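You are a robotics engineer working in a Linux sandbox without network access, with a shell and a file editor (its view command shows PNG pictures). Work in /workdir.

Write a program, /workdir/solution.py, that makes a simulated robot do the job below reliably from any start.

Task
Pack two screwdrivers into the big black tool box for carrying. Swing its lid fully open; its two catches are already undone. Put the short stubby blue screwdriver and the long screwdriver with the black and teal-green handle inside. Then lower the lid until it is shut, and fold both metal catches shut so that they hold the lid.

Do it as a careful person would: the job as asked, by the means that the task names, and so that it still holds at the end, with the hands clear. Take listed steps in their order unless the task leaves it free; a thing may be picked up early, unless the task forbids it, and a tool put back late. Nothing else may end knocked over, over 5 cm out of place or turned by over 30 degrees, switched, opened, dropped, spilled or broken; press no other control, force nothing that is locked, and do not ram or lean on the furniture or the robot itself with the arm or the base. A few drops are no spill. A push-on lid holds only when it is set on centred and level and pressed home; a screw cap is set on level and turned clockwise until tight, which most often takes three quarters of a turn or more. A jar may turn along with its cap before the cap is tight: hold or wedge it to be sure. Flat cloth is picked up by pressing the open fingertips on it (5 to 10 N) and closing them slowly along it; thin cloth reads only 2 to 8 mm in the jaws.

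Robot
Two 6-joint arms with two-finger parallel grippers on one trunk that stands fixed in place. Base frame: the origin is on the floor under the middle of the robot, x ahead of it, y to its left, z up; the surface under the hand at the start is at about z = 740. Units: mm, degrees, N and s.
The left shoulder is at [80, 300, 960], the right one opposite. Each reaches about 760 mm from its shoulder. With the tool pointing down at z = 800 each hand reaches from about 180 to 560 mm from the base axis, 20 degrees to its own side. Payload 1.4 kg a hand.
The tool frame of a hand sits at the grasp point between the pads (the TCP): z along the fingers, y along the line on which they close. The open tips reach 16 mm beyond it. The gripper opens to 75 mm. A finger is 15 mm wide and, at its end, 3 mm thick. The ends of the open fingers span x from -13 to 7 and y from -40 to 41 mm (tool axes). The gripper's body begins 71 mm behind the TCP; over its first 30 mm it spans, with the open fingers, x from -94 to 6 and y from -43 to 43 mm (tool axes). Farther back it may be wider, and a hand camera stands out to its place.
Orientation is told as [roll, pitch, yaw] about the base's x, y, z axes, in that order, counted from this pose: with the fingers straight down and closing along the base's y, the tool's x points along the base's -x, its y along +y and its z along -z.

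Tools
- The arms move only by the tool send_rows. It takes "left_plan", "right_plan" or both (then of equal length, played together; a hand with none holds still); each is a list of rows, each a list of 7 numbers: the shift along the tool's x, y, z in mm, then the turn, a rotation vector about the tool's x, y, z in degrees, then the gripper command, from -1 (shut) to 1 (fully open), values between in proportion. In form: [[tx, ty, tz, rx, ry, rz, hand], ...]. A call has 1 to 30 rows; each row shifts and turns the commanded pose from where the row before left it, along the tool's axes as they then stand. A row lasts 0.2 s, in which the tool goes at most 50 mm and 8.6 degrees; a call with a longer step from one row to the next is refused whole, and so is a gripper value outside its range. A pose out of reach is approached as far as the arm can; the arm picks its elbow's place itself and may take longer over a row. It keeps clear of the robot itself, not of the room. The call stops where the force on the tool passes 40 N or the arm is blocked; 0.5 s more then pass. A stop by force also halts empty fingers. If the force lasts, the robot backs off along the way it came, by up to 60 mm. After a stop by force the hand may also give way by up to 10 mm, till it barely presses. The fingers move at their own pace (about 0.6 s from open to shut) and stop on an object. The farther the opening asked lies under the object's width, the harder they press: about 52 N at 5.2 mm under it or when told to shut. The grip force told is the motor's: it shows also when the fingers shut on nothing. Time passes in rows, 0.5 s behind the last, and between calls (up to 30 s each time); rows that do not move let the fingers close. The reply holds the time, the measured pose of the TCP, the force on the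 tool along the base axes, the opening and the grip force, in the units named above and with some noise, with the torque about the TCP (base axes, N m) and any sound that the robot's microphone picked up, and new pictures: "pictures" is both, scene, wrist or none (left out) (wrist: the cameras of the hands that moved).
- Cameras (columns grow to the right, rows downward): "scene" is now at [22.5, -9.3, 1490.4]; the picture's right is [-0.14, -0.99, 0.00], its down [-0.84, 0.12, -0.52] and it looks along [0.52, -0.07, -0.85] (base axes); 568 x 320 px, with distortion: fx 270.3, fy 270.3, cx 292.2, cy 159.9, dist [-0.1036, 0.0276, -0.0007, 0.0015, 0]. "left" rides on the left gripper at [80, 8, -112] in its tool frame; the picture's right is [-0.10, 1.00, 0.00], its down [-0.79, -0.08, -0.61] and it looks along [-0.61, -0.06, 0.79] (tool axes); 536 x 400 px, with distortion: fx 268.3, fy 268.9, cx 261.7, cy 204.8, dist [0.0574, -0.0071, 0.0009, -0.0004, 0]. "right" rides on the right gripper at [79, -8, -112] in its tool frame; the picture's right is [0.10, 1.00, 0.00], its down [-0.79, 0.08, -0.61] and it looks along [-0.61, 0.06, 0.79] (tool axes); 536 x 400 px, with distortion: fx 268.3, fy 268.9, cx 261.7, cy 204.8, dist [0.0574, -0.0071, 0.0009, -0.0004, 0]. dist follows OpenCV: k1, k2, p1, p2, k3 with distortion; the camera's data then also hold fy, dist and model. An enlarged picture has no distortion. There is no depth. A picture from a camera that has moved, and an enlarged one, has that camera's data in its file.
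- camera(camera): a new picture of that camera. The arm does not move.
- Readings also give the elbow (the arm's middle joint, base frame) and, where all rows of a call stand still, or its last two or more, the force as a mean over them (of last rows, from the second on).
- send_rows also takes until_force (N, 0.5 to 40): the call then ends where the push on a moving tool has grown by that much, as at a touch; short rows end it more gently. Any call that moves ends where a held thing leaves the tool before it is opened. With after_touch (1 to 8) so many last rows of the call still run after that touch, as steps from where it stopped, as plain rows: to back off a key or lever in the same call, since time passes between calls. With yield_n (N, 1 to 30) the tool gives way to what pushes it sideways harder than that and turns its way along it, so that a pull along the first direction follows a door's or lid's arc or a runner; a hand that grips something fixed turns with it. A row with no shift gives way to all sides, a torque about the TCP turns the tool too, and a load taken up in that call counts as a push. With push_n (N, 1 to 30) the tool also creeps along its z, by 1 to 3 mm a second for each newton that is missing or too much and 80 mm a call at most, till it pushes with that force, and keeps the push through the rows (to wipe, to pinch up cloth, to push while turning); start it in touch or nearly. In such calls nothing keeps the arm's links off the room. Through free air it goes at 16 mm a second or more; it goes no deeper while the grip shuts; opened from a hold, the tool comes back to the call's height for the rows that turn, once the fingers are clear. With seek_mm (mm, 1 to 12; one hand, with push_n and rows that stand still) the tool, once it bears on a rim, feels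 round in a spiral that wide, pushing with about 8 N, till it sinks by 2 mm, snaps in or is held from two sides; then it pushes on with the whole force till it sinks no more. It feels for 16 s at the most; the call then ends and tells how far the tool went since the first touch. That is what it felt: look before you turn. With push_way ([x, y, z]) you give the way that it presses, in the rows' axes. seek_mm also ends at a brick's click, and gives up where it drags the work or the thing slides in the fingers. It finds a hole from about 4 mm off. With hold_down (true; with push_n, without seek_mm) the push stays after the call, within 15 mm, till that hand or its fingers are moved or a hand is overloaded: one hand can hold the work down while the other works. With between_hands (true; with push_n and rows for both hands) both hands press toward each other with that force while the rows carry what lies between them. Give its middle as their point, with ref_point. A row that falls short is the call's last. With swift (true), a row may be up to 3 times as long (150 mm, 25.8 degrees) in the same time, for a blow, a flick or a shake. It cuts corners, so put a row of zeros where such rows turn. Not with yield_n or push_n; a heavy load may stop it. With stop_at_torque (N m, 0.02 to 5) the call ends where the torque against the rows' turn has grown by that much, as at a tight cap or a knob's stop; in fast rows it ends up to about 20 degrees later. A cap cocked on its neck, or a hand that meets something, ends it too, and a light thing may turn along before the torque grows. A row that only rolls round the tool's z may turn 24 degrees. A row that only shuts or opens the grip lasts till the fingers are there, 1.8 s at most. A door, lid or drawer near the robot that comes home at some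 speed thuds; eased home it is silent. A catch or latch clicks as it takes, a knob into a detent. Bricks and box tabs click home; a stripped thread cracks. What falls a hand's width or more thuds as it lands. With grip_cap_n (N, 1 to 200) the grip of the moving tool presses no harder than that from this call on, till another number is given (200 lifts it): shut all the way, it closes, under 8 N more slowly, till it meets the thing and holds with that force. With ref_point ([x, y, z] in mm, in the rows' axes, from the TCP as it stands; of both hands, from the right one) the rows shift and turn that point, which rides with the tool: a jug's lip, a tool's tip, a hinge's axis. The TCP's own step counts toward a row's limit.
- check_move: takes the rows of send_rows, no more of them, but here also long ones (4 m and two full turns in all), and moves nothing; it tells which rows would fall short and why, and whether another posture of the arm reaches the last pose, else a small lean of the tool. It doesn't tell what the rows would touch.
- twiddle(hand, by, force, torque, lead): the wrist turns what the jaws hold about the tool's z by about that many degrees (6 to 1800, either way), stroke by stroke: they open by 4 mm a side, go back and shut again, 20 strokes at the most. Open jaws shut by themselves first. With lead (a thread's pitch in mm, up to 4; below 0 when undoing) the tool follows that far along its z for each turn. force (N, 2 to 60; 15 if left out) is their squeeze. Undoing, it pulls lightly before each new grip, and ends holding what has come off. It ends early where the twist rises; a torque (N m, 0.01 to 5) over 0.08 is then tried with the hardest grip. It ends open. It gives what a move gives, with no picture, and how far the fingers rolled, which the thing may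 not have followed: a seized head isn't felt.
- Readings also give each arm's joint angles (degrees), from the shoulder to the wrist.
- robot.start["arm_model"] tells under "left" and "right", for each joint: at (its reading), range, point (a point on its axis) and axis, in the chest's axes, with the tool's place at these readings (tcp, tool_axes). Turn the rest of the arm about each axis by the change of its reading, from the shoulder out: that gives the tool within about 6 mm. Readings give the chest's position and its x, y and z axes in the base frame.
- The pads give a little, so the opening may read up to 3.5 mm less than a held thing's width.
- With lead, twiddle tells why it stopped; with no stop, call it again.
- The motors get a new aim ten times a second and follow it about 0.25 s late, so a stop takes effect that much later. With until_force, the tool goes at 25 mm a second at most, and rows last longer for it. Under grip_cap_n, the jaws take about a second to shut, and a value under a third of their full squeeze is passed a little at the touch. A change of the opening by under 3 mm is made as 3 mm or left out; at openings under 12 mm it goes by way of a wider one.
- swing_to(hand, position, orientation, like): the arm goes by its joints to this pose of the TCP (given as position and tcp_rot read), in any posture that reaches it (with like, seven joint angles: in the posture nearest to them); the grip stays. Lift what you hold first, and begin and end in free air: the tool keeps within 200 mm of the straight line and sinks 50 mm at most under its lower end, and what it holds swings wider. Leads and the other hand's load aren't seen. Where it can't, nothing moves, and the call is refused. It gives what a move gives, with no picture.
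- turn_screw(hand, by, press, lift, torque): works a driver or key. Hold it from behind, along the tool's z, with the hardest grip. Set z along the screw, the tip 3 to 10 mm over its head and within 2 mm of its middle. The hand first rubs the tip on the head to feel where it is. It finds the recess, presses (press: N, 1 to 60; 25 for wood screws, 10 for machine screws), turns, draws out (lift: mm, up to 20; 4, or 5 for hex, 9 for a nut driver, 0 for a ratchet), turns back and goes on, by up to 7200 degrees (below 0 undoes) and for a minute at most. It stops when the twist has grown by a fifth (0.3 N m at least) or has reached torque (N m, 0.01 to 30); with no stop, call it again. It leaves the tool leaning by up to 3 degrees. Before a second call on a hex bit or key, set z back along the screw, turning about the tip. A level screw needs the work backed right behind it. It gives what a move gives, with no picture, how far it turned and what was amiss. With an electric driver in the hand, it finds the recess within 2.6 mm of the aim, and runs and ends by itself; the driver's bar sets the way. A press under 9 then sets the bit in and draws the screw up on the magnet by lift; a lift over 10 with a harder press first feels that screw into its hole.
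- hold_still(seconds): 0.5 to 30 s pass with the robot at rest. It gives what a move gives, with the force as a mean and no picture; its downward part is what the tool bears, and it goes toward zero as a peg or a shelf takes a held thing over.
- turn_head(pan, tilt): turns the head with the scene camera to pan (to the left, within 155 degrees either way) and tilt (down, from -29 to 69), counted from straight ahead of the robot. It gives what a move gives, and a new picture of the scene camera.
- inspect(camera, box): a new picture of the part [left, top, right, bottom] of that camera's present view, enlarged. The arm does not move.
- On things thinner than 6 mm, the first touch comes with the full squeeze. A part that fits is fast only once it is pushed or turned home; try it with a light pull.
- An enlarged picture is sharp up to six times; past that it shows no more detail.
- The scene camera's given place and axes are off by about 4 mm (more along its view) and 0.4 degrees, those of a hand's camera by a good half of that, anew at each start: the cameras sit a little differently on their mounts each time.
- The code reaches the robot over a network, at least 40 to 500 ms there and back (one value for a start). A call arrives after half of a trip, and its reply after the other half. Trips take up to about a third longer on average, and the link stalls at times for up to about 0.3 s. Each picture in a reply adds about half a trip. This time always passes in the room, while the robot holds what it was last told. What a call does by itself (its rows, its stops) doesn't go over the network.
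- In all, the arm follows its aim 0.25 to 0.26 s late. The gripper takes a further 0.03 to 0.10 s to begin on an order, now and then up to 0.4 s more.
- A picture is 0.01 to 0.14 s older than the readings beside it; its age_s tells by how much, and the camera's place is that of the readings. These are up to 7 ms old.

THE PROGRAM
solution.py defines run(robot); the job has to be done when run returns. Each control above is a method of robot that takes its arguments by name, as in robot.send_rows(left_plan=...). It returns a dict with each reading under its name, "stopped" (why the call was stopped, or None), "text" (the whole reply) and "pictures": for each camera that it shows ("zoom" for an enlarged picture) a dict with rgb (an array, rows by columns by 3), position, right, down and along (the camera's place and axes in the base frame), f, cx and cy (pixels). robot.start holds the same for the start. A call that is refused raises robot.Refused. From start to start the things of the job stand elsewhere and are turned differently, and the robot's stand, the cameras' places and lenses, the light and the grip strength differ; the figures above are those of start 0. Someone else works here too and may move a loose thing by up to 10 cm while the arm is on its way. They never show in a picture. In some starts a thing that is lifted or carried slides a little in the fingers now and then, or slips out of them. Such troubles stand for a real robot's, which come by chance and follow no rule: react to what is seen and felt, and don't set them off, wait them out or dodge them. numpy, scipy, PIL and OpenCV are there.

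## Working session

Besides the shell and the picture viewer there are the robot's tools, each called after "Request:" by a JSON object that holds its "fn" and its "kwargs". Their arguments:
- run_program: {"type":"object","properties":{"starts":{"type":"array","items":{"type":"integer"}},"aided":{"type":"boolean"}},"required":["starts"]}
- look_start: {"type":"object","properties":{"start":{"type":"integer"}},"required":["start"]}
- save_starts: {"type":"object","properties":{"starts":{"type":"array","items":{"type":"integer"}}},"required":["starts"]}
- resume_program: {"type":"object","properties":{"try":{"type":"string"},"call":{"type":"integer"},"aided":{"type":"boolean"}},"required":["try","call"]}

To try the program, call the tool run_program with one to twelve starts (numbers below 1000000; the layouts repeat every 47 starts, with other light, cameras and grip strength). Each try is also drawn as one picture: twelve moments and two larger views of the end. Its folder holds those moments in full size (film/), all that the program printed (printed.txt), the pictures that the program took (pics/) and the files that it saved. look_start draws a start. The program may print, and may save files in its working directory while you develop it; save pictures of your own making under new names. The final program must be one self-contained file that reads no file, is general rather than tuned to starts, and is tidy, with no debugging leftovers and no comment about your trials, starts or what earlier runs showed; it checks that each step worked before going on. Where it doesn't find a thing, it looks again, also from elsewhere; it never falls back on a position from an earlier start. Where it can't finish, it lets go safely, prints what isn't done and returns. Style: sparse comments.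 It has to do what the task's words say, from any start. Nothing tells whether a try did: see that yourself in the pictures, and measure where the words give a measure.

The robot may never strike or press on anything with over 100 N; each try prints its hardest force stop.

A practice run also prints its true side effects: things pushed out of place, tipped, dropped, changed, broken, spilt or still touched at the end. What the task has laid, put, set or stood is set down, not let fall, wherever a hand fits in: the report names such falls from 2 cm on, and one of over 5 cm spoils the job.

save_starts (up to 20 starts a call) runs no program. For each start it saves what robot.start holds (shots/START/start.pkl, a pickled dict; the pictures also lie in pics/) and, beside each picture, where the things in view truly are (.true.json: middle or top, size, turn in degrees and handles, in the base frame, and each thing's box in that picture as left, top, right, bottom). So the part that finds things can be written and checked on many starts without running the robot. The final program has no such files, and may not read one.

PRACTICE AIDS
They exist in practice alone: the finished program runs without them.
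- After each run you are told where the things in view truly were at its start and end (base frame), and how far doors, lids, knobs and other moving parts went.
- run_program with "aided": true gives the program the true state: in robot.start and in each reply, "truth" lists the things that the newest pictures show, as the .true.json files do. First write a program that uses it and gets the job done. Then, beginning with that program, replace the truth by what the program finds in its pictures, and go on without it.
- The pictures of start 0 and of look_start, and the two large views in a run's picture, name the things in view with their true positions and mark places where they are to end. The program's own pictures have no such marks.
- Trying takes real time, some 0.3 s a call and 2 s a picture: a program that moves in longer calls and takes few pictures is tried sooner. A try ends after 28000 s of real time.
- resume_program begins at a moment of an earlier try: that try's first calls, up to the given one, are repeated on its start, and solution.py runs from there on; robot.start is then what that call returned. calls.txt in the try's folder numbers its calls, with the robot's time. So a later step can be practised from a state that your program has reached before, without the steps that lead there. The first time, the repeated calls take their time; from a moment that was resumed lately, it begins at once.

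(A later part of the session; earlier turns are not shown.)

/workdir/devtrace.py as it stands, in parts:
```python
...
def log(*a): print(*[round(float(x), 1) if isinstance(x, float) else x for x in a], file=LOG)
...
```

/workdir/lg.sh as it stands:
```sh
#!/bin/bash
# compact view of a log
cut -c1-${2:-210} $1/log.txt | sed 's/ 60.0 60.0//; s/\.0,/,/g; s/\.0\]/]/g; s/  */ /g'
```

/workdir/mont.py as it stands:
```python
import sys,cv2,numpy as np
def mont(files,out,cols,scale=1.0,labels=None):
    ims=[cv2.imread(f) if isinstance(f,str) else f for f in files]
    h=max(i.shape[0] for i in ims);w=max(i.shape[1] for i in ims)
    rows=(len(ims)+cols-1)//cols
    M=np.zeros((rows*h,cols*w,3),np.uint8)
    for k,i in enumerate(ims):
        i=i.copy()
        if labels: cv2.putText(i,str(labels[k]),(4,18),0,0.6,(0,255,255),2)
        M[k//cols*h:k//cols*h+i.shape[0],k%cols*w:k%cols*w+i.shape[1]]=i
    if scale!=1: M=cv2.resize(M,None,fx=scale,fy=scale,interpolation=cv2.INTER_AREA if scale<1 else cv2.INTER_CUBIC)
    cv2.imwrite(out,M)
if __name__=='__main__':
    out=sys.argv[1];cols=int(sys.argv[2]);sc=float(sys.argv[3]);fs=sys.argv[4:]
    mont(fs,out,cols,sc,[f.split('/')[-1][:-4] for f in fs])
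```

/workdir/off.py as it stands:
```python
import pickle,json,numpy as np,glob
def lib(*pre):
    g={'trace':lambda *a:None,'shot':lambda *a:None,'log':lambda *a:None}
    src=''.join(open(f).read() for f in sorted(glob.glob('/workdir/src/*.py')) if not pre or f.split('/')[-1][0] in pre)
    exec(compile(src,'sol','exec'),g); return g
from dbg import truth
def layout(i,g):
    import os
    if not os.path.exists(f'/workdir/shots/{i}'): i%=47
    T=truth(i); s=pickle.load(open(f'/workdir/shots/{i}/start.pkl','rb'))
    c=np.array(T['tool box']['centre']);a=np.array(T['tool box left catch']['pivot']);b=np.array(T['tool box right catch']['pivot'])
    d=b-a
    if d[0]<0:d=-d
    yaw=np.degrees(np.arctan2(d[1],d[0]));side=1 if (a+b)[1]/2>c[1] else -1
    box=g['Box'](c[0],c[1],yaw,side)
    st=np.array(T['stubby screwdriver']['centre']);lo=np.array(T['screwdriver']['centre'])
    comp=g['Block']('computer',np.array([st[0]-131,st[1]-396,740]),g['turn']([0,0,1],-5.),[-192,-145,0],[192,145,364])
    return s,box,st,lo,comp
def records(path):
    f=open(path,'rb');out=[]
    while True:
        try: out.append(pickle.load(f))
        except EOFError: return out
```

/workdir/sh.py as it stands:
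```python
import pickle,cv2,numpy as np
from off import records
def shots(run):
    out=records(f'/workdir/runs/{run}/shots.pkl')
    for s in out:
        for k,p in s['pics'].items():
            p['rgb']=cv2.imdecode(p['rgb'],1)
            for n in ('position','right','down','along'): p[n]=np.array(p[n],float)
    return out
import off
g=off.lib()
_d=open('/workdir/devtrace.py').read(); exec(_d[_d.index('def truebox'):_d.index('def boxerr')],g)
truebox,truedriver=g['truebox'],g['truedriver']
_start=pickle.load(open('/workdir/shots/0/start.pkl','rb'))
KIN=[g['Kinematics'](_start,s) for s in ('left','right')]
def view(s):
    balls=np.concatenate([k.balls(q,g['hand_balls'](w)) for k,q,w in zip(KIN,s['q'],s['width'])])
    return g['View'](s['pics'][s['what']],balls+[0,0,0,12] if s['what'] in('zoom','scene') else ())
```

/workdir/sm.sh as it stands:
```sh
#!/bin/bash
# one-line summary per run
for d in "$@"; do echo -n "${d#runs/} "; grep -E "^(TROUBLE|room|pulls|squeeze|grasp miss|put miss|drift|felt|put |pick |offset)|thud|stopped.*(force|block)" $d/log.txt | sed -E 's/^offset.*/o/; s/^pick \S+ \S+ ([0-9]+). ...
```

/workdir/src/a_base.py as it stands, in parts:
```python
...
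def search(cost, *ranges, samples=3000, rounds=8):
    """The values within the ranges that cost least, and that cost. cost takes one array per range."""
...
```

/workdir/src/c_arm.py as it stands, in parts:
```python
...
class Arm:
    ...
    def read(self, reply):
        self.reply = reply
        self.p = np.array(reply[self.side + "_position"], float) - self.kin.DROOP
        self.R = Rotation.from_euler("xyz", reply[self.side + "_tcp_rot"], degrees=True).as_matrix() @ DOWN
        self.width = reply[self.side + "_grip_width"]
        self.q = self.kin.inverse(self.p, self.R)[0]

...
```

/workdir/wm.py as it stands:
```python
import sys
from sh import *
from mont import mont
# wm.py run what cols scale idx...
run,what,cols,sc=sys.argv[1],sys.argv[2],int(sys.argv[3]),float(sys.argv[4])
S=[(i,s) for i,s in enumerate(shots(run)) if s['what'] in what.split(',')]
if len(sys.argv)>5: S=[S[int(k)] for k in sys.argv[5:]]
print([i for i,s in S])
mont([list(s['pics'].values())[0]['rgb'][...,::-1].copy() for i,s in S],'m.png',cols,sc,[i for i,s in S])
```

Request:
{"fn": "run_program", "kwargs": {"starts": [109,144,151,157,126,136], "aided": true}}

```text
start 109: the program ran to its end; ended at 389 s after 132 calls; force stops 0; side effects: none; picture: runs/035_start109/film.png
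truly, at the start (base frame, mm): tool box lid middle [520.0, 82.0, 896.0], turned to -0.0 degrees (shut 0.0, open 105.0); stubby screwdriver middle [510.0, -140.0, 755.0], turned 90.0 degrees; tool box middle [520.0, 77.0, 801.0], turned 176.0 degrees; screwdriver middle [376.0, -227.0, 756.0], turned 94.0 degrees; tool box left catch middle [639.0, 196.0, 835.0], turned to 60.0 degrees (shut 0.0, open 60.0); tool box right catch middle [419.0, 211.0, 835.0], turned to 60.0 degrees (shut 0.0, open 60.0); washer bag middle [348.0, -310.0, 748.0]; fan connector middle [402.0, -335.0, 743.0], turned 173.0 degrees; fan lead middle [433.0, -272.0, 742.0]; washer middle [351.0, -287.0, 741.0], turned 90.0 degrees; washer middle [340.0, -275.0, 741.0], turned 90.0 degrees; case fan rotor middle [492.0, -307.0, 753.0], turned to -0.0 degrees (shut 0.0, open 360.0); drive dock middle [506.0, 350.0, 773.0], turned 90.0 degrees; case fan middle [492.0, -307.0, 752.0], turned 118.0 degrees; dusting brush middle [305.0, 320.0, 748.0], turned -178.0 degrees; sponge middle [270.0, 420.0, 756.0]
truly, at the end (base frame, mm): tool box lid middle [520.0, 73.0, 896.0], turned to -0.0 degrees (shut 0.0, open 105.0); tool box middle [520.0, 68.0, 801.0], turned 177.0 degrees; tool box left catch middle [636.0, 171.0, 854.0], turned to 0.0 degrees (shut 0.0, open 60.0); tool box right catch middle [416.0, 184.0, 854.0], turned to 0.0 degrees (shut 0.0, open 60.0); central radiator screw middle [360.0, -408.0, 989.0], turned to 720.0 degrees (shut 720.0, open 0.0); front radiator screw middle [472.0, -418.0, 989.0], turned to 720.0 degrees (shut 720.0, open 0.0); dusting brush middle [305.0, 320.0, 748.0], turned -178.0 degrees; washer bag middle [348.0, -310.0, 748.0]; spray bottle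 trigger middle [288.0, 541.0, 965.0], turned to -0.0 degrees (shut 0.0, open 20.0); washer middle [340.0, -275.0, 741.0], turned 90.0 degrees; washer middle [351.0, -287.0, 741.0], turned 90.0 degrees; sponge middle [270.0, 420.0, 756.0]; computer middle [379.0, -536.0, 922.0], turned 85.0 degrees; fan connector middle [402.0, -335.0, 743.0], turned 173.0 degrees; fan lead middle [433.0, -272.0, 742.0]; warranty leaflet middle [284.0, -151.0, 740.0], its own corners [[331.0, -213.0, 740.0], [328.0, -88.0, 741.0], [238.0, -90.0, 740.0], [241.0, -215.0, 740.0]], 100% lying open
truly, parts that move: tool box lid turns from 0 (shut) to 105 (open) degrees: -0 at the start, -0 to 105 on the way, -0 at the end; tool box left catch turns from 0 (shut) to 60 (open) degrees: 60 at the start, -0 to 60 on the way, 0 at the end; tool box right catch turns from 0 (shut) to 60 (open) degrees: 60 at the start, 0 to 60 on the way, 0 at the end; case fan rotor turns from 0 (shut) to 360 (open) degrees: -0 at the start, -0 to -0 on the way, -0 at the end; dock switch turns from -10 (shut) to 10 (open) degrees: -10 at the start, -10 to -10 on the way, -10 at the end; central radiator screw turns from 720 (shut) to 0 (open) degrees: 720 at the start, 720 to 720 on the way, 720 at the end; speed dial turns from 0 (shut) to 270 (open) degrees: 0 at the start, 0 to 0 on the way, 0 at the end; spray bottle trigger turns from 0 (shut) to 20 (open) degrees: -0 at the start, -0 to -0 on the way, -0 at the end
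Hitch: the right arm was stopped on its way.
Both screwdrivers are in the box, its lid is shut and both catches have clicked.

start 144: the program ran to its end; ended at 565 s after 186 calls; force stops 0; side effects: none; picture: runs/035_start144/film.png
truly, at the start (base frame, mm): tool box lid middle [689.0, 76.0, 896.0], turned to -0.0 degrees (shut 0.0, open 105.0); stubby screwdriver middle [610.0, -140.0, 755.0], turned 90.0 degrees; tool box middle [688.0, 71.0, 801.0], turned 174.0 degrees; screwdriver middle [476.0, -227.0, 756.0], turned 94.0 degrees; tool box left catch middle [811.0, 185.0, 835.0], turned to 60.0 degrees (shut 0.0, open 60.0); tool box right catch middle [593.0, 209.0, 835.0], turned to 60.0 degrees (shut 0.0, open 60.0); dusting brush middle [405.0, 320.0, 748.0], turned -178.0 degrees; washer bag middle [448.0, -310.0, 748.0]; washer middle [440.0, -275.0, 741.0], turned 90.0 degrees; washer middle [451.0, -287.0, 741.0], turned 90.0 degrees; sponge middle [370.0, 420.0, 756.0]; fan connector middle [502.0, -335.0, 743.0], turned 173.0 degrees; fan lead middle [533.0, -272.0, 742.0]; warranty leaflet middle [385.0, -151.0, 740.0], its own corners [[431.0, -213.0, 740.0], [428.0, -88.0, 740.0], [338.0, -90.0, 740.0], [341.0, -215.0, 741.0]], 100% lying open; computer middle [479.0, -536.0, 922.0], turned 85.0 degrees; case fan rotor middle [592.0, -307.0, 753.0], turned to -0.0 degrees (shut 0.0, open 360.0)
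truly, at the end (base frame, mm): tool box lid middle [676.0, 78.0, 896.0], turned to -0.0 degrees (shut 0.0, open 105.0); tool box middle [675.0, 73.0, 801.0], turned 168.0 degrees; tool box left catch middle [804.0, 158.0, 854.0], turned to 0.0 degrees (shut 0.0, open 60.0); tool box right catch middle [589.0, 202.0, 854.0], turned to 0.0 degrees (shut 0.0, open 60.0); central radiator screw middle [460.0, -408.0, 989.0], turned to 720.0 degrees (shut 720.0, open 0.0); dusting brush middle [405.0, 320.0, 748.0], turned -178.0 degrees; sponge middle [370.0, 420.0, 756.0]; warranty leaflet middle [384.0, -151.0, 740.0], its own corners [[431.0, -213.0, 740.0], [428.0, -88.0, 741.0], [338.0, -90.0, 740.0], [341.0, -215.0, 740.0]], 100% lying open; washer bag middle [448.0, -310.0, 748.0]; spray bottle middle [375.0, 575.0, 875.0], turned 110.0 degrees; supply switch middle [321.0, -524.0, 800.0], turned to -10.0 degrees (shut -10.0, open 10.0); fan connector middle [502.0, -335.0, 743.0], turned 173.0 degrees; computer middle [479.0, -536.0, 922.0], turned 85.0 degrees; fan lead middle [533.0, -272.0, 742.0]; dock cord middle [524.0, 487.0, 746.0]; drive dock middle [606.0, 350.0, 773.0], turned 90.0 degrees
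truly, parts that move: tool box lid turns from 0 (shut) to 105 (open) degrees: -0 at the start, -0 to 105 on the way, -0 at the end; tool box left catch turns from 0 (shut) to 60 (open) degrees: 60 at the start, -0 to 60 on the way, 0 at the end; tool box right catch turns from 0 (shut) to 60 (open) degrees: 60 at the start, -0 to 60 on the way, 0 at the end; case fan rotor turns from 0 (shut) to 360 (open) degrees: -0 at the start, -0 to -0 on the way, -0 at the end; central radiator screw turns from 720 (shut) to 0 (open) degrees: 720 at the start, 720 to 720 on the way, 720 at the end; speed dial turns from 0 (shut) to 270 (open) degrees: 0 at the start, 0 to 0 on the way, 0 at the end; dock switch turns from -10 (shut) to 10 (open) degrees: -10 at the start, -10 to -10 on the way, -10 at the end; tester switch turns from -10 (shut) to 10 (open) degrees: -10 at the start, -10 to -10 on the way, -10 at the end
Hitch: the right arm was stopped on its way.
Hitch: the right arm was stopped on its way.
Both screwdrivers are in the box, its lid is shut and both catches have clicked.

start 151: the program ran to its end; ended at 362 s after 124 calls; force stops 0; side effects: none; picture: runs/035_start151/film.png
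truly, at the start (base frame, mm): tool box lid middle [640.0, 100.0, 896.0], turned to -0.0 degrees (shut 0.0, open 105.0); stubby screwdriver middle [660.0, -90.0, 755.0], turned 90.0 degrees; tool box middle [640.0, 95.0, 801.0], turned 178.0 degrees; screwdriver middle [526.0, -177.0, 756.0], turned 94.0 degrees; tool box left catch middle [755.0, 217.0, 835.0], turned to 60.0 degrees (shut 0.0, open 60.0); tool box right catch middle [535.0, 226.0, 835.0], turned to 60.0 degrees (shut 0.0, open 60.0); dusting brush middle [455.0, 370.0, 748.0], turned -178.0 degrees; washer middle [490.0, -225.0, 741.0], turned 90.0 degrees; washer bag middle [498.0, -260.0, 748.0]; washer middle [501.0, -237.0, 741.0], turned 90.0 degrees; warranty leaflet middle [435.0, -101.0, 740.0], its own corners [[481.0, -163.0, 740.0], [478.0, -38.0, 740.0], [388.0, -40.0, 740.0], [391.0, -165.0, 741.0]], 100% lying open; sponge middle [420.0, 470.0, 756.0]; fan connector middle [552.0, -285.0, 743.0], turned 173.0 degrees; fan lead middle [583.0, -222.0, 742.0]; supply switch middle [371.0, -474.0, 800.0], turned to -10.0 degrees (shut -10.0, open 10.0); computer middle [529.0, -486.0, 922.0], turned 85.0 degrees
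truly, at the end (base frame, mm): tool box lid middle [639.0, 93.0, 896.0], turned to -0.0 degrees (shut 0.0, open 105.0); tool box middle [639.0, 88.0, 801.0], turned 179.0 degrees; tool box left catch middle [751.0, 196.0, 854.0], turned to 0.0 degrees (shut 0.0, open 60.0); tool box right catch middle [531.0, 199.0, 854.0], turned to 0.0 degrees (shut 0.0, open 60.0); central radiator screw middle [510.0, -358.0, 989.0], turned to 720.0 degrees (shut 720.0, open 0.0); dusting brush middle [455.0, 370.0, 748.0], turned -178.0 degrees; sponge middle [420.0, 470.0, 756.0]; supply switch middle [371.0, -474.0, 800.0], turned to -10.0 degrees (shut -10.0, open 10.0); washer middle [490.0, -225.0, 741.0], turned 90.0 degrees; washer bag middle [498.0, -260.0, 748.0]; warranty leaflet middle [440.0, -110.0, 740.0], its own corners [[490.0, -168.0, 740.0], [479.0, -44.0, 741.0], [389.0, -52.0, 740.0], [400.0, -176.0, 740.0]], 100% lying open; computer middle [529.0, -486.0, 922.0], turned 85.0 degrees; fan connector middle [552.0, -285.0, 743.0], turned 173.0 degrees; spray bottle middle [425.0, 625.0, 875.0], turned 110.0 degrees; fan lead middle [583.0, -222.0, 742.0]; case fan rotor middle [642.0, -257.0, 753.0], turned to -0.0 degrees (shut 0.0, open 360.0)
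truly, parts that move: tool box lid turns from 0 (shut) to 105 (open) degrees: -0 at the start, -0 to 105 on the way, -0 at the end; tool box left catch turns from 0 (shut) to 60 (open) degrees: 60 at the start, -0 to 60 on the way, 0 at the end; tool box right catch turns from 0 (shut) to 60 (open) degrees: 60 at the start, 0 to 60 on the way, 0 at the end; supply switch turns from -10 (shut) to 10 (open) degrees: -10 at the start, -10 to -10 on the way, -10 at the end; case fan rotor turns from 0 (shut) to 360 (open) degrees: -0 at the start, -0 to -0 on the way, -0 at the end; speed dial turns from 0 (shut) to 270 (open) degrees: 0 at the start, 0 to 0 on the way, 0 at the end; dock switch turns from -10 (shut) to 10 (open) degrees: -10 at the start, -10 to -10 on the way, -10 at the end; tester switch turns from -10 (shut) to 10 (open) degrees: -10 at the start, -10 to -10 on the way, -10 at the end
Both screwdrivers are in the box, its lid is shut and both catches have clicked.

start 157: the program ran to its end; ended at 1083 s after 471 calls; force stops 0; side effects: none; picture: runs/035_start157/film.png
truly, at the start (base frame, mm): tool box lid middle [631.0, 128.0, 896.0], turned to -0.0 degrees (shut 0.0, open 105.0); stubby screwdriver middle [610.0, -90.0, 755.0], turned 90.0 degrees; tool box middle [631.0, 123.0, 801.0], turned -177.0 degrees; screwdriver middle [476.0, -177.0, 756.0], turned 94.0 degrees; tool box left catch middle [734.0, 256.0, 835.0], turned to 60.0 degrees (shut 0.0, open 60.0); tool box right catch middle [514.0, 244.0, 835.0], turned to 60.0 degrees (shut 0.0, open 60.0); fan connector middle [502.0, -285.0, 743.0], turned 173.0 degrees; washer bag middle [448.0, -260.0, 748.0]; dusting brush middle [405.0, 370.0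, 748.0], turned -178.0 degrees; washer middle [451.0, -237.0, 741.0], turned 90.0 degrees; fan lead middle [533.0, -222.0, 742.0]; case fan rotor middle [592.0, -257.0, 753.0], turned to -0.0 degrees (shut 0.0, open 360.0); case fan middle [592.0, -257.0, 752.0], turned 118.0 degrees; washer middle [440.0, -225.0, 741.0], turned 90.0 degrees; computer middle [479.0, -486.0, 922.0], turned 85.0 degrees; sponge middle [370.0, 470.0, 756.0]
truly, at the end (base frame, mm): tool box lid middle [639.0, 122.0, 896.0], turned to -0.0 degrees (shut 0.0, open 105.0); tool box middle [638.0, 117.0, 801.0], turned 166.0 degrees; tool box left catch middle [772.0, 196.0, 854.0], turned to 0.0 degrees (shut 0.0, open 60.0); dusting brush middle [405.0, 370.0, 748.0], turned -178.0 degrees; washer bag middle [448.0, -260.0, 748.0]; sponge middle [370.0, 470.0, 756.0]; warranty leaflet middle [384.0, -101.0, 740.0], its own corners [[431.0, -163.0, 740.0], [428.0, -38.0, 741.0], [338.0, -40.0, 740.0], [341.0, -165.0, 740.0]], 100% lying open; supply switch middle [321.0, -474.0, 800.0], turned to -10.0 degrees (shut -10.0, open 10.0); computer middle [479.0, -486.0, 922.0], turned 85.0 degrees; fan connector middle [502.0, -285.0, 743.0], turned 173.0 degrees; fan lead middle [533.0, -222.0, 742.0]; spray bottle middle [375.0, 625.0, 875.0], turned 110.0 degrees; case fan rotor middle [592.0, -257.0, 753.0], turned to -0.0 degrees (shut 0.0, open 360.0); case fan middle [592.0, -257.0, 752.0], turned 118.0 degrees; drive dock middle [606.0, 400.0, 773.0], turned 90.0 degrees; dock switch middle [654.0, 346.0, 767.0], turned to -10.0 degrees (shut -10.0, open 10.0)
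truly, parts that move: tool box lid turns from 0 (shut) to 105 (open) degrees: -0 at the start, -0 to 105 on the way, -0 at the end; tool box left catch turns from 0 (shut) to 60 (open) degrees: 60 at the start, 0 to 60 on the way, 0 at the end; tool box right catch turns from 0 (shut) to 60 (open) degrees: 60 at the start, 0 to 60 on the way, 0 at the end; case fan rotor turns from 0 (shut) to 360 (open) degrees: -0 at the start, -0 to -0 on the way, -0 at the end; central radiator screw turns from 720 (shut) to 0 (open) degrees: 720 at the start, 720 to 720 on the way, 720 at the end; speed dial turns from 0 (shut) to 270 (open) degrees: 0 at the start, 0 to 0 on the way, 0 at the end; dock switch turns from -10 (shut) to 10 (open) degrees: -10 at the start, -10 to -10 on the way, -10 at the end; spray bottle trigger turns from 0 (shut) to 20 (open) degrees: -0 at the start, -0 to -0 on the way, -0 at the end
Hitch: the right arm was stopped on its way.
Hitch: the catch does not click.
Hitch: the catch does not click.
Hitch: the catch does not click.
Hitch: the catch does not click.
Hitch: the catch does not click.
Hitch: the catch does not click.
Hitch: the catch does not click.
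Both screwdrivers are in the box, its lid is shut and both catches have clicked.

start 126: the program ran to its end; ended at 763 s after 302 calls; force stops 0; side effects: none; picture: runs/035_start126/film.png
truly, at the start (base frame, mm): tool box lid middle [604.0, 106.0, 896.0], turned to -0.0 degrees (shut 0.0, open 105.0); stubby screwdriver middle [610.0, -90.0, 755.0], turned 90.0 degrees; tool box middle [603.0, 101.0, 801.0], turned 172.0 degrees; screwdriver middle [476.0, -177.0, 756.0], turned 94.0 degrees; tool box left catch middle [729.0, 212.0, 835.0], turned to 60.0 degrees (shut 0.0, open 60.0); tool box right catch middle [512.0, 242.0, 835.0], turned to 60.0 degrees (shut 0.0, open 60.0); fan connector middle [502.0, -285.0, 743.0], turned 173.0 degrees; washer bag middle [448.0, -260.0, 748.0]; dusting brush middle [405.0, 370.0, 748.0], turned -178.0 degrees; washer middle [451.0, -237.0, 741.0], turned 90.0 degrees; fan lead middle [533.0, -222.0, 742.0]; case fan rotor middle [592.0, -257.0, 753.0], turned to -0.0 degrees (shut 0.0, open 360.0); case fan middle [592.0, -257.0, 752.0], turned 118.0 degrees; washer middle [440.0, -225.0, 741.0], turned 90.0 degrees; computer middle [479.0, -486.0, 922.0], turned 85.0 degrees; sponge middle [370.0, 470.0, 756.0]
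truly, at the end (base frame, mm): tool box lid middle [605.0, 110.0, 896.0], turned to -0.0 degrees (shut 0.0, open 105.0); tool box middle [604.0, 105.0, 801.0], turned 168.0 degrees; tool box left catch middle [735.0, 188.0, 854.0], turned to 0.0 degrees (shut 0.0, open 60.0); tool box right catch middle [520.0, 235.0, 854.0], turned to 0.0 degrees (shut 0.0, open 60.0); central radiator screw middle [460.0, -358.0, 989.0], turned to 720.0 degrees (shut 720.0, open 0.0); dusting brush middle [405.0, 370.0, 748.0], turned -178.0 degrees; washer bag middle [448.0, -260.0, 748.0]; washer middle [440.0, -225.0, 741.0], turned 90.0 degrees; sponge middle [370.0, 470.0, 756.0]; warranty leaflet middle [391.0, -97.0, 740.0], its own corners [[444.0, -153.0, 740.0], [428.0, -29.0, 741.0], [339.0, -40.0, 740.0], [355.0, -164.0, 740.0]], 100% lying open; supply switch middle [321.0, -474.0, 800.0], turned to -10.0 degrees (shut -10.0, open 10.0); computer middle [479.0, -486.0, 922.0], turned 85.0 degrees; fan connector middle [502.0, -285.0, 743.0], turned 173.0 degrees; fan lead middle [533.0, -222.0, 742.0]; spray bottle middle [375.0, 625.0, 875.0], turned 110.0 degrees; case fan rotor middle [592.0, -257.0, 753.0], turned to -0.0 degrees (shut 0.0, open 360.0)
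truly, parts that move: tool box lid turns from 0 (shut) to 105 (open) degrees: -0 at the start, -0 to 105 on the way, -0 at the end; tool box left catch turns from 0 (shut) to 60 (open) degrees: 60 at the start, 0 to 60 on the way, 0 at the end; tool box right catch turns from 0 (shut) to 60 (open) degrees: 60 at the start, -0 to 60 on the way, 0 at the end; case fan rotor turns from 0 (shut) to 360 (open) degrees: -0 at the start, -0 to -0 on the way, -0 at the end; speed dial turns from 0 (shut) to 270 (open) degrees: 0 at the start, 0 to 0 on the way, 0 at the end; dock switch turns from -10 (shut) to 10 (open) degrees: -10 at the start, -10 to -10 on the way, -10 at the end; tester switch turns from -10 (shut) to 10 (open) degrees: -10 at the start, -10 to -10 on the way, -10 at the end; spray bottle trigger turns from 0 (shut) to 20 (open) degrees: -0 at the start, -0 to -0 on the way, -0 at the end
Hitch: the catch does not click.
Hitch: the catch does not click.
Hitch: the catch does not click.
Both screwdrivers are in the box, its lid is shut and both catches have clicked.

start 136: the program ran to its end; ended at 393 s after 140 calls; force stops 0; side effects: none; picture: runs/035_start136/film.png
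truly, at the start (base frame, mm): tool box lid middle [596.0, 60.0, 896.0], turned to -0.0 degrees (shut 0.0, open 105.0); stubby screwdriver middle [610.0, -140.0, 755.0], turned 90.0 degrees; tool box middle [595.0, 55.0, 801.0], turned 171.0 degrees; screwdriver middle [476.0, -227.0, 756.0], turned 94.0 degrees; tool box left catch middle [724.0, 163.0, 835.0], turned to 60.0 degrees (shut 0.0, open 60.0); tool box right catch middle [506.0, 198.0, 835.0], turned to 60.0 degrees (shut 0.0, open 60.0); dusting brush middle [405.0, 320.0, 748.0], turned -178.0 degrees; washer bag middle [448.0, -310.0, 748.0]; washer middle [440.0, -275.0, 741.0], turned 90.0 degrees; washer middle [451.0, -287.0, 741.0], turned 90.0 degrees; sponge middle [370.0, 420.0, 756.0]; fan connector middle [502.0, -335.0, 743.0], turned 173.0 degrees; fan lead middle [533.0, -272.0, 742.0]; warranty leaflet middle [385.0, -151.0, 740.0], its own corners [[431.0, -213.0, 740.0], [428.0, -88.0, 740.0], [338.0, -90.0, 740.0], [341.0, -215.0, 741.0]], 100% lying open; computer middle [479.0, -536.0, 922.0], turned 85.0 degrees; case fan rotor middle [592.0, -307.0, 753.0], turned to -0.0 degrees (shut 0.0, open 360.0)
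truly, at the end (base frame, mm): tool box lid middle [596.0, 51.0, 896.0], turned to -0.0 degrees (shut 0.0, open 105.0); tool box middle [596.0, 46.0, 801.0], turned 170.0 degrees; tool box left catch middle [722.0, 135.0, 854.0], turned to 0.0 degrees (shut 0.0, open 60.0); tool box right catch middle [506.0, 172.0, 854.0], turned to 0.0 degrees (shut 0.0, open 60.0); central radiator screw middle [460.0, -408.0, 989.0], turned to 720.0 degrees (shut 720.0, open 0.0); dusting brush middle [405.0, 320.0, 748.0], turned -178.0 degrees; sponge middle [370.0, 420.0, 756.0]; washer bag middle [448.0, -310.0, 748.0]; warranty leaflet middle [386.0, -162.0, 740.0], its own corners [[433.0, -223.0, 740.0], [430.0, -98.0, 741.0], [340.0, -101.0, 740.0], [343.0, -226.0, 740.0]], 100% lying open; supply switch middle [321.0, -524.0, 800.0], turned to -10.0 degrees (shut -10.0, open 10.0); spray bottle middle [375.0, 575.0, 875.0], turned 110.0 degrees; computer middle [479.0, -536.0, 922.0], turned 85.0 degrees; fan connector middle [502.0, -335.0, 743.0], turned 173.0 degrees; fan lead middle [533.0, -272.0, 742.0]; dock cord middle [524.0, 486.0, 746.0]; drive dock middle [605.0, 348.0, 773.0], turned 90.0 degrees
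truly, parts that move: tool box lid turns from 0 (shut) to 105 (open) degrees: -0 at the start, -0 to 105 on the way, -0 at the end; tool box left catch turns from 0 (shut) to 60 (open) degrees: 60 at the start, 0 to 60 on the way, 0 at the end; tool box right catch turns from 0 (shut) to 60 (open) degrees: 60 at the start, 0 to 60 on the way, 0 at the end; case fan rotor turns from 0 (shut) to 360 (open) degrees: -0 at the start, -0 to -0 on the way, -0 at the end; central radiator screw turns from 720 (shut) to 0 (open) degrees: 720 at the start, 720 to 720 on the way, 720 at the end; speed dial turns from 0 (shut) to 270 (open) degrees: 0 at the start, 0 to 0 on the way, 0 at the end; tester switch turns from -10 (shut) to 10 (open) degrees: -10 at the start, -10 to -10 on the way, -10 at the end; dock switch turns from -10 (shut) to 10 (open) degrees: -10 at the start, -10 to -10 on the way, -10 at the end
Both screwdrivers are in the box, its lid is shut and both catches have clicked.
```

```bash
cd /workdir && ./sm.sh runs/035*
```

```text
035_start109 o pick4 gz-0 put7 pz0 pick2 gz-3 THUD181 <right arm was stopped on its way> pick11 gz6 put16 pz-6 o s65:1 s65:2 drift [-4 -8 0 ] 
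035_start126 o o pick11 gz1 put13 pz6 pick0 gz4 put17 pz-5 o s65:1 s65:1 s85:1 s110:1 s135:1 <catch does not click> s65:1 s85:1 s110:1 s135:1 <catch does not click> pull80 s65:1 s85:1 s110:1 s135:1 <catch does not click> s65:1 s85:1 s110:1 s135:2 drift [-65 -24 0 ] 
035_start136 o pick9 gz0 put8 pz4 pick0 gz1 put7 pz-6 o s65:1 s65:1 s85:1 s110:2 drift [ 0 -9 0 ] 
035_start144 o o pick5 gz10 put9 pz-10 pick0 gz4 put28 pz-11 o THUD305 s65:1 pull100 s65:2 drift [-88 23 0 ] <right arm was stopped on its way> drift [-87 22 0 ] <right arm was stopped on its way> drift [-78 22 0 ] 
035_start151 o o pick18 gz3 put7 pz-1 pick0 gz-0 put13 pz-7 o s65:1 s65:2 drift [ 0 -5 0 ] 
035_start157 o o pick6 gz9 put6 pz-10 pick0 gz10 <right arm was stopped on its way> pick1 gz9 put11 pz-16 o s65:1 s65:1 s85:1 s110:1 s135:1 <catch does not click> s65:1 s85:1 s110:1 s135:1 <catch does not click> pull80 s65:1 s85:1 s110:1 s135:1 <catch does not click> s65:1 s85:1 s110:1 s135:1 <catch does not click> s65:1 s85:1 s110:1 s135:1 <catch does not click> s65:1 s85:1 s110:1 s135:1 <catch does not click> s65:1 s85:1 s110:1 s135:1 <catch does not click> pull60 s65:1 s85:2 drift [-88 -56 0 ] 
```

```bash
cd /workdir; ./lg.sh runs/035_start126 150 | sed -n '/^pinch 0/,$p' | cut -c1-125 | head -64
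```

```text
pinch 0 0.1 [ 38.2 8.6 -0.2 -10.2]
 l t321.6 p[297 320 950] lag[0 0 0] F[0 0 1] w0.0 box [603, 100] 172.0 -0.0 
 l t328.5 p[516 292 844] lag[0 0 3] F[-3 -1 1] w0.0 box [603, 100] 172.0 -0.0 
 l t329.6 p[516 292 844] lag[-1 0 3] F[-3 0 0] w0.0 box [603, 100] 172.0 -0.0 
 seen box [606.9 93.4] -7.5 0.0 40 [40, 38, 38] ERR [ 3.9 -6.6] 0.3 0.0
 l t336.1 p[510 258 903] lag[-2 -1 3] F[-8 -2 -1] w0.0 box [603, 99] 172.0 -0.0 60.0 4.1 
 l t337.8 p[507 232 919] lag[-1 3 -7] F[ 0 1 -1] w0.0 box [603, 99] 172.0 -0.0 60.0 4.1 
 l t340.2 p[507 232 920] lag[-1 3 -7] F[6 1 0] w74.9 box [603, 99] 172.0 -0.0 60.0 4.1 
 l t342.9 p[505 217 886] lag[ 0 2 13] F[8 4 4] w74.9 box [603, 99] 172.0 -0.0 60.0 4.1 
 l t347.8 p[504 216 895] lag[ 0 -1 16] F[-3 0 2] w40.7 box [603, 97] 173.0 -0.0 60.0 -0.0 heard: click
squeeze 65 134 18.0 1
 l t349.3 p[506 226 913] lag[-2 -9 -5] F[1 0 0] w40.0 box [603, 97] 173.0 -0.0 60.0 0.0 stopped in row 3 (left hand): the hel
 l t350.6 p[509 233 923] lag[ 0 -2 5] F[0 0 1] w40.0 box [603, 97] 173.0 -0.0 60.0 0.0 
 seen box [606.7 90. ] -7.0 0.0 37 [34, 37, 37] ERR [ 3.7 -7. ] 0.4 0.0
pinch 1 7.7 [ 40.7 48.9 -14.6 -15.8]
 l t355.8 p[508 233 922] lag[-1 -2 4] F[-8 -1 -1] w0.0 box [603, 97] 173.0 -0.0 60.0 0.0 
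 l t360.8 p[717 267 842] lag[2 3 6] F[1 0 0] w0.0 box [603, 97] 173.0 -0.0 60.0 0.0 
 seen box [607. 90.3] -7.1 0.0 40 [40, 38, 38] ERR [ 4. -6.7] 0.2 0.0
 l t367.2 p[713 231 904] lag[ 1 -1 7] F[-7 0 1] w0.0 box [603, 97] 173.0 -0.0 13.1 0.0 
 l t369.0 p[699 207 914] lag[-1 1 -9] F[15 2 -1] w0.0 box [603, 97] 173.0 -0.0 13.1 0.0 
 l t371.4 p[698 208 913] lag[ -2 2 -10] F[-2 0 -2] w74.9 box [603, 97] 173.0 -0.0 13.1 0.0 
 l t372.7 p[702 208 924] lag[ 0 2 -5] F[12 2 -1] w74.9 box [603, 97] 173.0 -0.0 13.1 0.0 
 l t374.0 p[698 208 915] lag[ 0 2 -7] F[2 0 0] w74.9 box [603, 97] 173.0 -0.0 13.1 0.0 
 l t376.6 p[704 198 895] lag[ 8 7 33] F[4 3 5] w74.9 box [603, 96] 173.0 -0.0 13.1 0.0 
 l t381.0 p[704 194 909] lag[ 2 -3 20] F[-2 -1 0] w39.6 box [603, 96] 172.0 -0.0 4.3 0.0 stopped in row 9 (left hand): the he
squeeze 65 134 6.6 1
 l t382.4 p[700 206 919] lag[ -2 -5 -10] F[-6 -1 -2] w39.6 box [603, 96] 172.0 -0.0 4.3 0.0 
 l t383.8 p[690 207 909] lag[ -1 -3 -16] F[13 0 0] w39.6 box [603, 96] 172.0 -0.0 4.3 0.0 
 l t385.9 p[690 207 908] lag[ -1 -3 -16] F[9 0 0] w74.9 box [603, 96] 172.0 -0.0 4.3 0.0 
 l t387.2 p[692 210 918] lag[ -2 -2 -21] F[ 0 0 -2] w74.9 box [603, 96] 172.0 -0.0 4.3 0.0 
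 l t390.3 p[697 200 894] lag[ 9 8 32] F[2 3 5] w74.9 box [603, 95] 172.0 -0.0 4.3 0.0 
 l t394.4 p[694 191 913] lag[ 1 -7 27] F[-1 0 0] w30.2 box [603, 94] 172.0 -0.0 4.3 0.0 stopped in row 9 (left hand): the hel
squeeze 85 139 8.7 1
 l t396.0 p[692 209 913] lag[ -2 -3 -16] F[ 2 -1 0] w30.2 box [603, 94] 172.0 -0.0 4.3 0.0 
 l t397.4 p[706 208 912] lag[-1 2 -3] F[-14 -1 0] w30.2 box [603, 94] 172.0 -0.0 4.3 0.0 
 l t399.5 p[707 208 912] lag[-1 2 -3] F[-3 0 1] w74.9 box [603, 94] 172.0 -0.0 4.3 0.0 
 l t400.8 p[707 208 915] lag[ -2 1 -18] F[-2 -1 -2] w74.9 box [603, 94] 172.0 -0.0 4.3 0.0 
 l t402.1 p[706 207 916] lag[ -1 1 -14] F[ 8 0 -1] w74.9 box [603, 94] 172.0 -0.0 4.3 0.0 
 l t404.8 p[714 200 894] lag[10 11 32] F[6 4 5] w74.9 box [603, 94] 172.0 -0.0 4.3 0.0 
 l t409.6 p[709 191 911] lag[-1 -7 27] F[-1 -1 0] w32.0 box [603, 94] 172.0 -0.0 4.3 0.0 stopped in row 14 (left hand): the h
squeeze 110 139 11.0 1
 l t411.1 p[708 207 915] lag[-1 -3 1] F[-16 -2 -1] w32.0 box [603, 94] 172.0 -0.0 4.3 0.0 
 l t412.4 p[699 208 907] lag[ 0 -1 -18] F[ 8 0 -3] w32.0 box [603, 94] 172.0 -0.0 4.3 0.0 
 l t414.5 p[700 211 905] lag[ 1 2 -19] F[ 8 1 -2] w74.9 box [603, 93] 172.0 -0.0 4.3 0.0 
 l t415.8 p[701 209 924] lag[ 0 3 -19] F[11 2 -2] w74.9 box [603, 93] 172.0 -0.0 4.3 0.0 
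 l t417.4 p[699 209 915] lag[1 3 3] F[-2 0 2] w74.9 box [603, 93] 172.0 -0.0 4.3 0.0 
 l t420.1 p[705 201 894] lag[ 9 10 33] F[2 3 5] w74.9 box [603, 93] 172.0 -0.0 4.3 0.0 
 l t424.2 p[701 185 912] lag[ 0 -12 29] F[-5 0 1] w30.2 box [604, 92] 172.0 -0.0 4.3 0.0 stopped in row 10 (left hand): the h
squeeze 135 139 13.6 1
 l t425.7 p[700 211 919] lag[-3 -1 -9] F[0 0 0] w30.2 box [604, 92] 172.0 -0.0 4.3 0.0 
TROUBLE the catch does not click
 seen box [607.9 86.2] -8.1 0.0 35 [30, 35, 35] ERR [ 3.9 -5.8] 0.3 0.0
pinch 1 9.0 [ 39.3 49.6 -15. -16.4]
 l t430.2 p[700 211 919] lag[-2 0 -9] F[-6 0 0] w0.0 box [604, 92] 172.0 -0.0 4.3 0.0 
 l t434.8 p[717 264 834] lag[-3 6 -3] F[-9 -3 1] w0.0 box [604, 92] 172.0 -0.0 4.3 0.0 
 l t436.1 p[718 262 837] lag[-3 8 -4] F[-10 -1 2] w0.0 box [604, 92] 172.0 -0.0 4.3 0.0 
 l t437.4 p[718 260 837] lag[-2 9 -2] F[-10 0 1] w0.0 box [604, 92] 172.0 -0.0 4.3 0.0 
 seen box [608.1 86.7] -8.0 0.0 38 [38, 36, 36] ERR [ 4.1 -5.3] 0.4 0.0
 l t443.9 p[699 234 893] lag[ -2 1 -12] F[-6 -1 -1] w0.0 box [604, 92] 172.0 -0.0 4.3 0.0 
 l t445.8 p[687 210 906] lag[ -1 3 -19] F[ 5 0 -1] w0.0 box [604, 92] 172.0 -0.0 4.3 0.0 
 l t448.1 p[686 211 905] lag[ -2 4 -19] F[ 1 0 -2] w74.9 box [604, 92] 172.0 -0.0 4.3 0.0 
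 l t449.4 p[685 208 910] lag[ -1 4 -25] F[ 7 1 -1] w74.9 box [604, 92] 172.0 -0.0 4.3 0.0 
 l t450.8 p[685 208 916] lag[ 0 3 -22] F[ 4 -1 -2] w74.9 box [604, 92] 172.0 -0.0 4.3 0.0 
 l t453.7 p[692 201 894] lag[ 8 10 31] F[3 4 6] w74.9 box [604, 92] 172.0 -0.0 4.3 0.0 
```

```bash
cd /workdir && python - <<'EOF'
from sh import *
for run in '035_start126','035_start157':
    S=shots(run); print([(k,i) for k,i in enumerate(i for i,s in enumerate(S) if s['what']=='left')])
EOF
python wm.py 035_start126 left 4 0.65 0 1 2 3 4 5 6 7 8 9 10 11
```

```text
[(0, 33), (1, 34), (2, 37), (3, 38), (4, 39), (5, 40), (6, 41), (7, 44), (8, 45), (9, 46), (10, 47), (11, 48), (12, 55), (13, 56), (14, 57), (15, 58), (16, 59), (17, 62), (18, 63), (19, 64), (20, 65), (21, 66)]
[(0, 39), (1, 40), (2, 43), (3, 44), (4, 45), (5, 46), (6, 47), (7, 50), (8, 51), (9, 52), (10, 53), (11, 54), (12, 61), (13, 62), (14, 63), (15, 64), (16, 65), (17, 68), (18, 69), (19, 70), (20, 71), (21, 72), (22, 75), (23, 76), (24, 77), (25, 78), (26, 79), (27, 82), (28, 83), (29, 84), (30, 85), (31, 86), (32, 89), (33, 90), (34, 91), (35, 92), (36, 93), (37, 100), (38, 101), (39, 102)]
[33, 34, 37, 38, 39, 40, 41, 44, 45, 46, 47, 48]
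```

View /workdir/m.png

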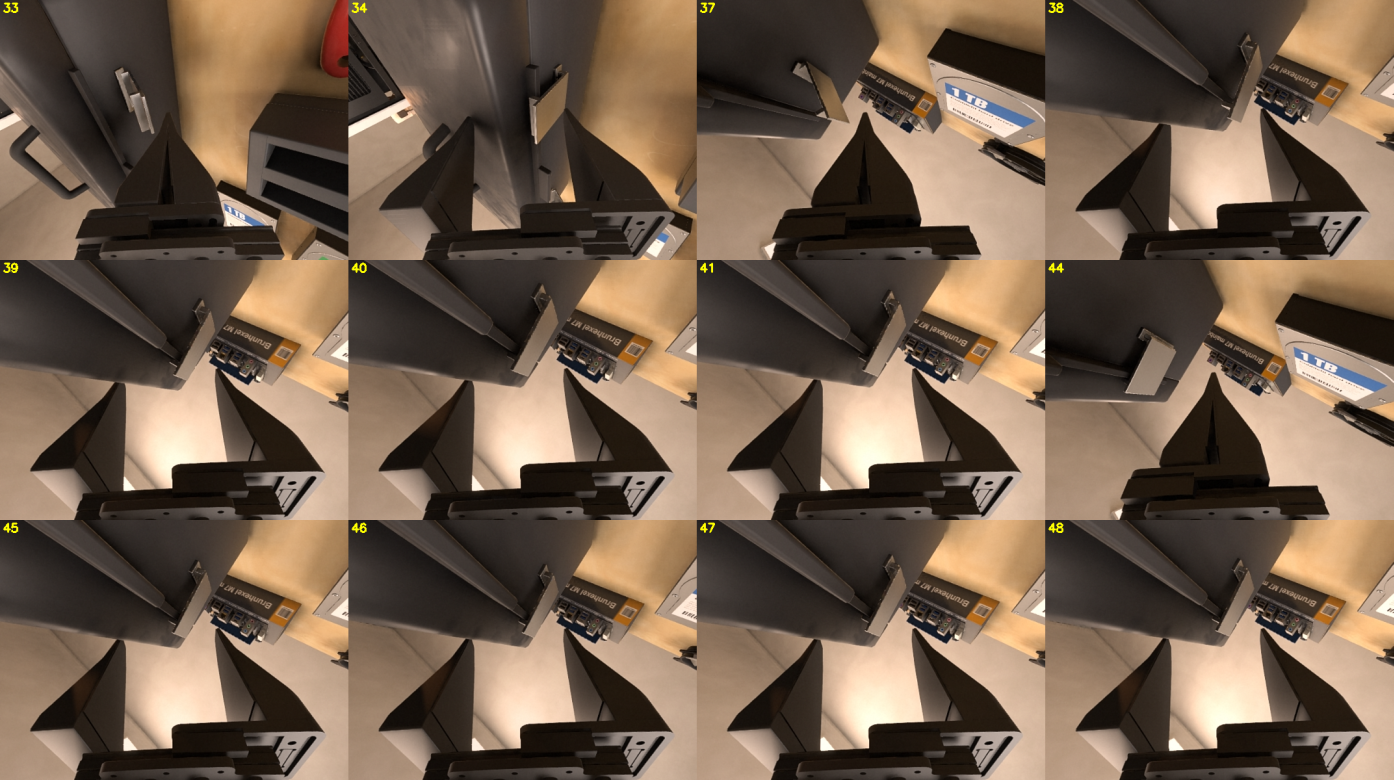

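```bash
cd /workdir && cat > sq.py <<'EOF'
import sys,re,glob,numpy as np
for d in sys.argv[1:]:
    L=open(d+'/log.txt').read().split('\n'); clicks=0; out=[]
    for i,l in enumerate(L):
        if l.startswith('pinch'):
            if out: print(*out)
            v=re.findall(r'-?[\d.]+',l); out=[d[5:].replace('_start',':'),'k'+v[0],'c'+v[1],[round(float(x)) for x in v[2:]]]
        if l.startswith('squeeze'):
            a,b=L[i-2],L[i-1]; v=l.split()
            lag=re.search(r'lag\[\s*(\S+)\s+(\S+)\s+(\S+?)\]',a).groups(); pa=re.search(r'p\[\s*(\S+)\s+(\S+)\s+(\S+?)\]',a).groups(); pb=re.search(r'p\[\s*(\S+)\s+(\S+)\s+(\S+?)\]',b).groups()
            row=re.search(r'stopped in row (\d+)',b); ok=int(v[4])>clicks; clicks=int(v[4])
            out.append(f"| z{pa[2]}+{int(lag[2])-15} F{float(v[3]):.0f}{' r'+row.group(1) if row else ''}{' CLICK' if ok else ''}")
    print(*out)
EOF
python sq.py runs/029_start9[457] runs/030* runs/031_start10[348] runs/031_start110 runs/034_start10[567] runs/035* | cut -c1-150
```

```text
Traceback (most recent call last):
  File "/workdir/sq.py", line 10, in <module>
    lag=re.search(r'lag\[\s*(\S+)\s+(\S+)\s+(\S+?)\]',a).groups(); pa=re.search(r'p\[\s*(\S+)\s+(\S+)\s+(\S+?)\]',a).groups(); pb=re.search(r'p\[\s*(\S+)\s+(\S+)\s+(\S+?)\]',b).groups()
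        ^^^^^^^^^^^^^^^^^^^^^^^^^^^^^^^^^^^^^^^^^^^^^^^^^^^^^^^
AttributeError: 'NoneType' object has no attribute 'groups'
```

```bash
cd /workdir && sed -i "s/L=open(d+'\/log.txt').read().split('\\\\n')/L=[l for l in open(d+'\/log.txt').read().split('\\\\n') if l.startswith(('  l t','  r t','pinch','squeeze'))]/; s/a,b=L\[i-2\],L\[i-1\]/a,b=L[i-2],L[i-1]/" sq.py; sed -i 's/lag\\\[\\s\*(\\S+)\\s+(\\S+)\\s+(\\S+?)\\\]/lag\\[\\s*(-?\\d+)\\s+(-?\\d+)\\s+(-?\\d+)/; s/p\\\[\\s\*(\\S+)\\s+(\\S+)\\s+(\\S+?)\\\]/ p\\[\\s*(-?\\d+)\\s+(-?\\d+)\\s+(-?\\d+)/g' sq.py; python sq.py runs/029_start9[457] runs/030* runs/031_start10[348] runs/031_start110 runs/034_start10[567] runs/035* | cut -c1-150
```

```text
029:94 k0 c0.1 [38, 8, 1, 0] | z887+5 F12 r14 CLICK
029:94 k1 c10.2 [48, 47, 14, -8] | z882+4 F5 r9 CLICK
029:95 k0 c0.0 [38, 0, 0, 0] | z883+1 F15 r14 CLICK
029:95 k1 c1.5 [40, 38, 1, 0] | z880+2 F6 CLICK
029:97 k0 c0.7 [39, 25, -1, 0] | z887+1 F11 r9 CLICK
029:97 k1 c5.8 [35, 43, -9, -7] | z896+15 F7 r7 CLICK
030:100 k0 c0.0 [38, 0, 0, 0] | z887+5 F16 | z887+5 F21 r14 | z888+5 F22 | z888+5 F22
030:100 k0 c0.0 [38, 0, 0, 0] | z888+5 F16 r10 CLICK
030:100 k1 c1.8 [41, 40, 3, 0] | z893+16 F6 | z893+16 F8 r11 | z893+16 F10 r9 CLICK
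030:101 k0 c0.0 [38, 0, 0, 0] | z877+-6 F21 r10 CLICK
030:101 k1 c1.0 [39, 32, -1, 0] | z882+1 F8 CLICK
030:102 k0 c0.0 [38, 4, 0, 0] | z882+0 F14 CLICK
030:102 k1 c6.1 [48, 44, 13, -3] | z876+2 F6 r10 CLICK
030:96 k0 c0.0 [38, 0, 0, 0] | z889+9 F12 r10 CLICK
030:96 k1 c2.6 [46, 40, 3, -2] | z892+12 F5 r8 CLICK
030:98 k0 c0.2 [38, 14, 0, 0] | z879+-5 F14 r14 CLICK
030:98 k1 c6.1 [41, 44, -13, -5] | z876+-1 F7 r9 CLICK
030:99 k0 c0.0 [38, 0, 0, 0] | z882+-1 F22 r14 CLICK
030:99 k1 c1.0 [39, 31, -1, 0] | z884+3 F8 r6 | z884+3 F11 r10 CLICK
031:103 k0 c0.1 [38, 10, 0, -10] | z884+3 F13 r14 CLICK
031:103 k1 c5.2 [48, 44, -11, -13] | z877+5 F6 r14 | z877+5 F8 | z878+6 F10 | z877+6 F12 CLICK
031:104 k0 c0.1 [38, 8, 0, -10] | z888+3 F16 r10 CLICK
031:104 k1 c7.9 [41, 49, -14, -16] | z880+3 F6 CLICK
031:108 k0 c0.0 [38, 0, 0, -10] | z887+5 F16 r11 CLICK
031:108 k1 c2.0 [42, 40, 3, -11] | z886+8 F6 r8 | z884+8 F8 r7 | z885+8 F10 | z884+8 F12 CLICK
031:110 k0 c0.0 [38, 3, 0, -10] | z881+-5 F18 r13 CLICK
031:110 k1 c4.4 [40, 44, -10, -14] | z880+2 F6 CLICK
034:105 k0 c0.0 [38, 3, 0, -10] | z885+3 F16 r14 CLICK
034:105 k1 c4.7 [44, 44, -11, -13] | z879+4 F6 CLICK
034:106 k0 c0.0 [38, 1, 0, -10] | z884+2 F16 r11 CLICK
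034:106 k1 c4.0 [45, 42, 9, -13] | z885+11 F6 CLICK
034:107 k0 c0.0 [38, 0, 0, -10] | z884+1 F20 CLICK
034:107 k1 c1.4 [39, 37, -1, -10] | z892+13 F7 r8 CLICK
035:109 k0 c0.0 [38, -1, 0, -10] | z883+-1 F22 r14 CLICK
035:109 k1 c0.7 [38, 26, 0, -10] | z889+7 F10 r14 CLICK
035:126 k0 c0.1 [38, 9, 0, -10] | z886+-2 F18 CLICK
035:126 k1 c7.7 [41, 49, -15, -16] | z895+18 F7 r9 | z894+17 F9 r9 | z894+17 F11 r14 | z894+18 F14 r10
035:126 k1 c9.0 [39, 50, -15, -16] | z894+16 F7 | z894+16 F9 | z894+17 F11 r10 | z895+17 F14
035:126 k1 c1.5 [38, 38, -1, -11] | z895+5 F8 r7 | z894+12 F10 r10 | z871+-23 F13 | z895+7 F16 r10
035:126 k1 c1.8 [38, 39, -3, -11] | z894+13 F8 r10 | z894+14 F10 r9 | z894+13 F13 r10 | z894+12 F16 r14 CLICK
035:136 k0 c0.1 [38, 7, 0, -10] | z891+3 F18 r11 CLICK
035:136 k1 c7.2 [41, 48, -14, -15] | z887+11 F6 | z887+10 F8 | z887+10 F11 CLICK
035:144 k0 c0.5 [38, 23, 0, -10] | z886+0 F12 r9 CLICK
035:144 k1 c9.2 [38, 50, -15, -16] | z894+16 F7 r9 CLICK
035:151 k0 c0.0 [38, 7, 0, -10] | z887+2 F16 r10 CLICK
035:151 k1 c7.0 [42, 48, -14, -15] | z879+3 F6 CLICK
035:157 k0 c0.0 [38, 3, 0, -10] | z881+-2 F18 r13 CLICK
035:157 k1 c4.0 [38, 44, -8, -15] | z881+2 F6 r9 | z880+1 F9 r14 | z880+2 F11 r14 | z880+2 F13 r8
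035:157 k1 c4.5 [40, 44, -9, -14] | z879+1 F7 | z879+1 F9 | z879+1 F11 | z879+1 F14
035:157 k1 c1.2 [39, 35, -1, -10] | z881+-5 F8 r10 | z880+-2 F10 | z858+-36 F14 | z881+-10 F16 r10
035:157 k1 c1.3 [38, 36, 0, -10] | z881+1 F8 r9 | z881+1 F10 r6 | z881+0 F13 r10 | z881+0 F16 r10
035:157 k1 c1.5 [39, 38, -1, -11] | z880+0 F8 r10 | z881+1 F10 r7 | z881+1 F12 r10 | z881+0 F16 r10
035:157 k1 c1.5 [39, 38, -1, -10] | z880+0 F8 | z880+0 F10 r14 | z880+1 F13 r14 | z880+0 F16 r7
035:157 k1 c1.7 [39, 39, -3, -10] | z839+-55 F8 | z875+-11 F9 | z852+-29 F12 | z859+-35 F15
035:157 k1 c1.8 [40, 39, -3, -11] | z880+0 F8 r8 | z880+1 F10 r8 CLICK
```

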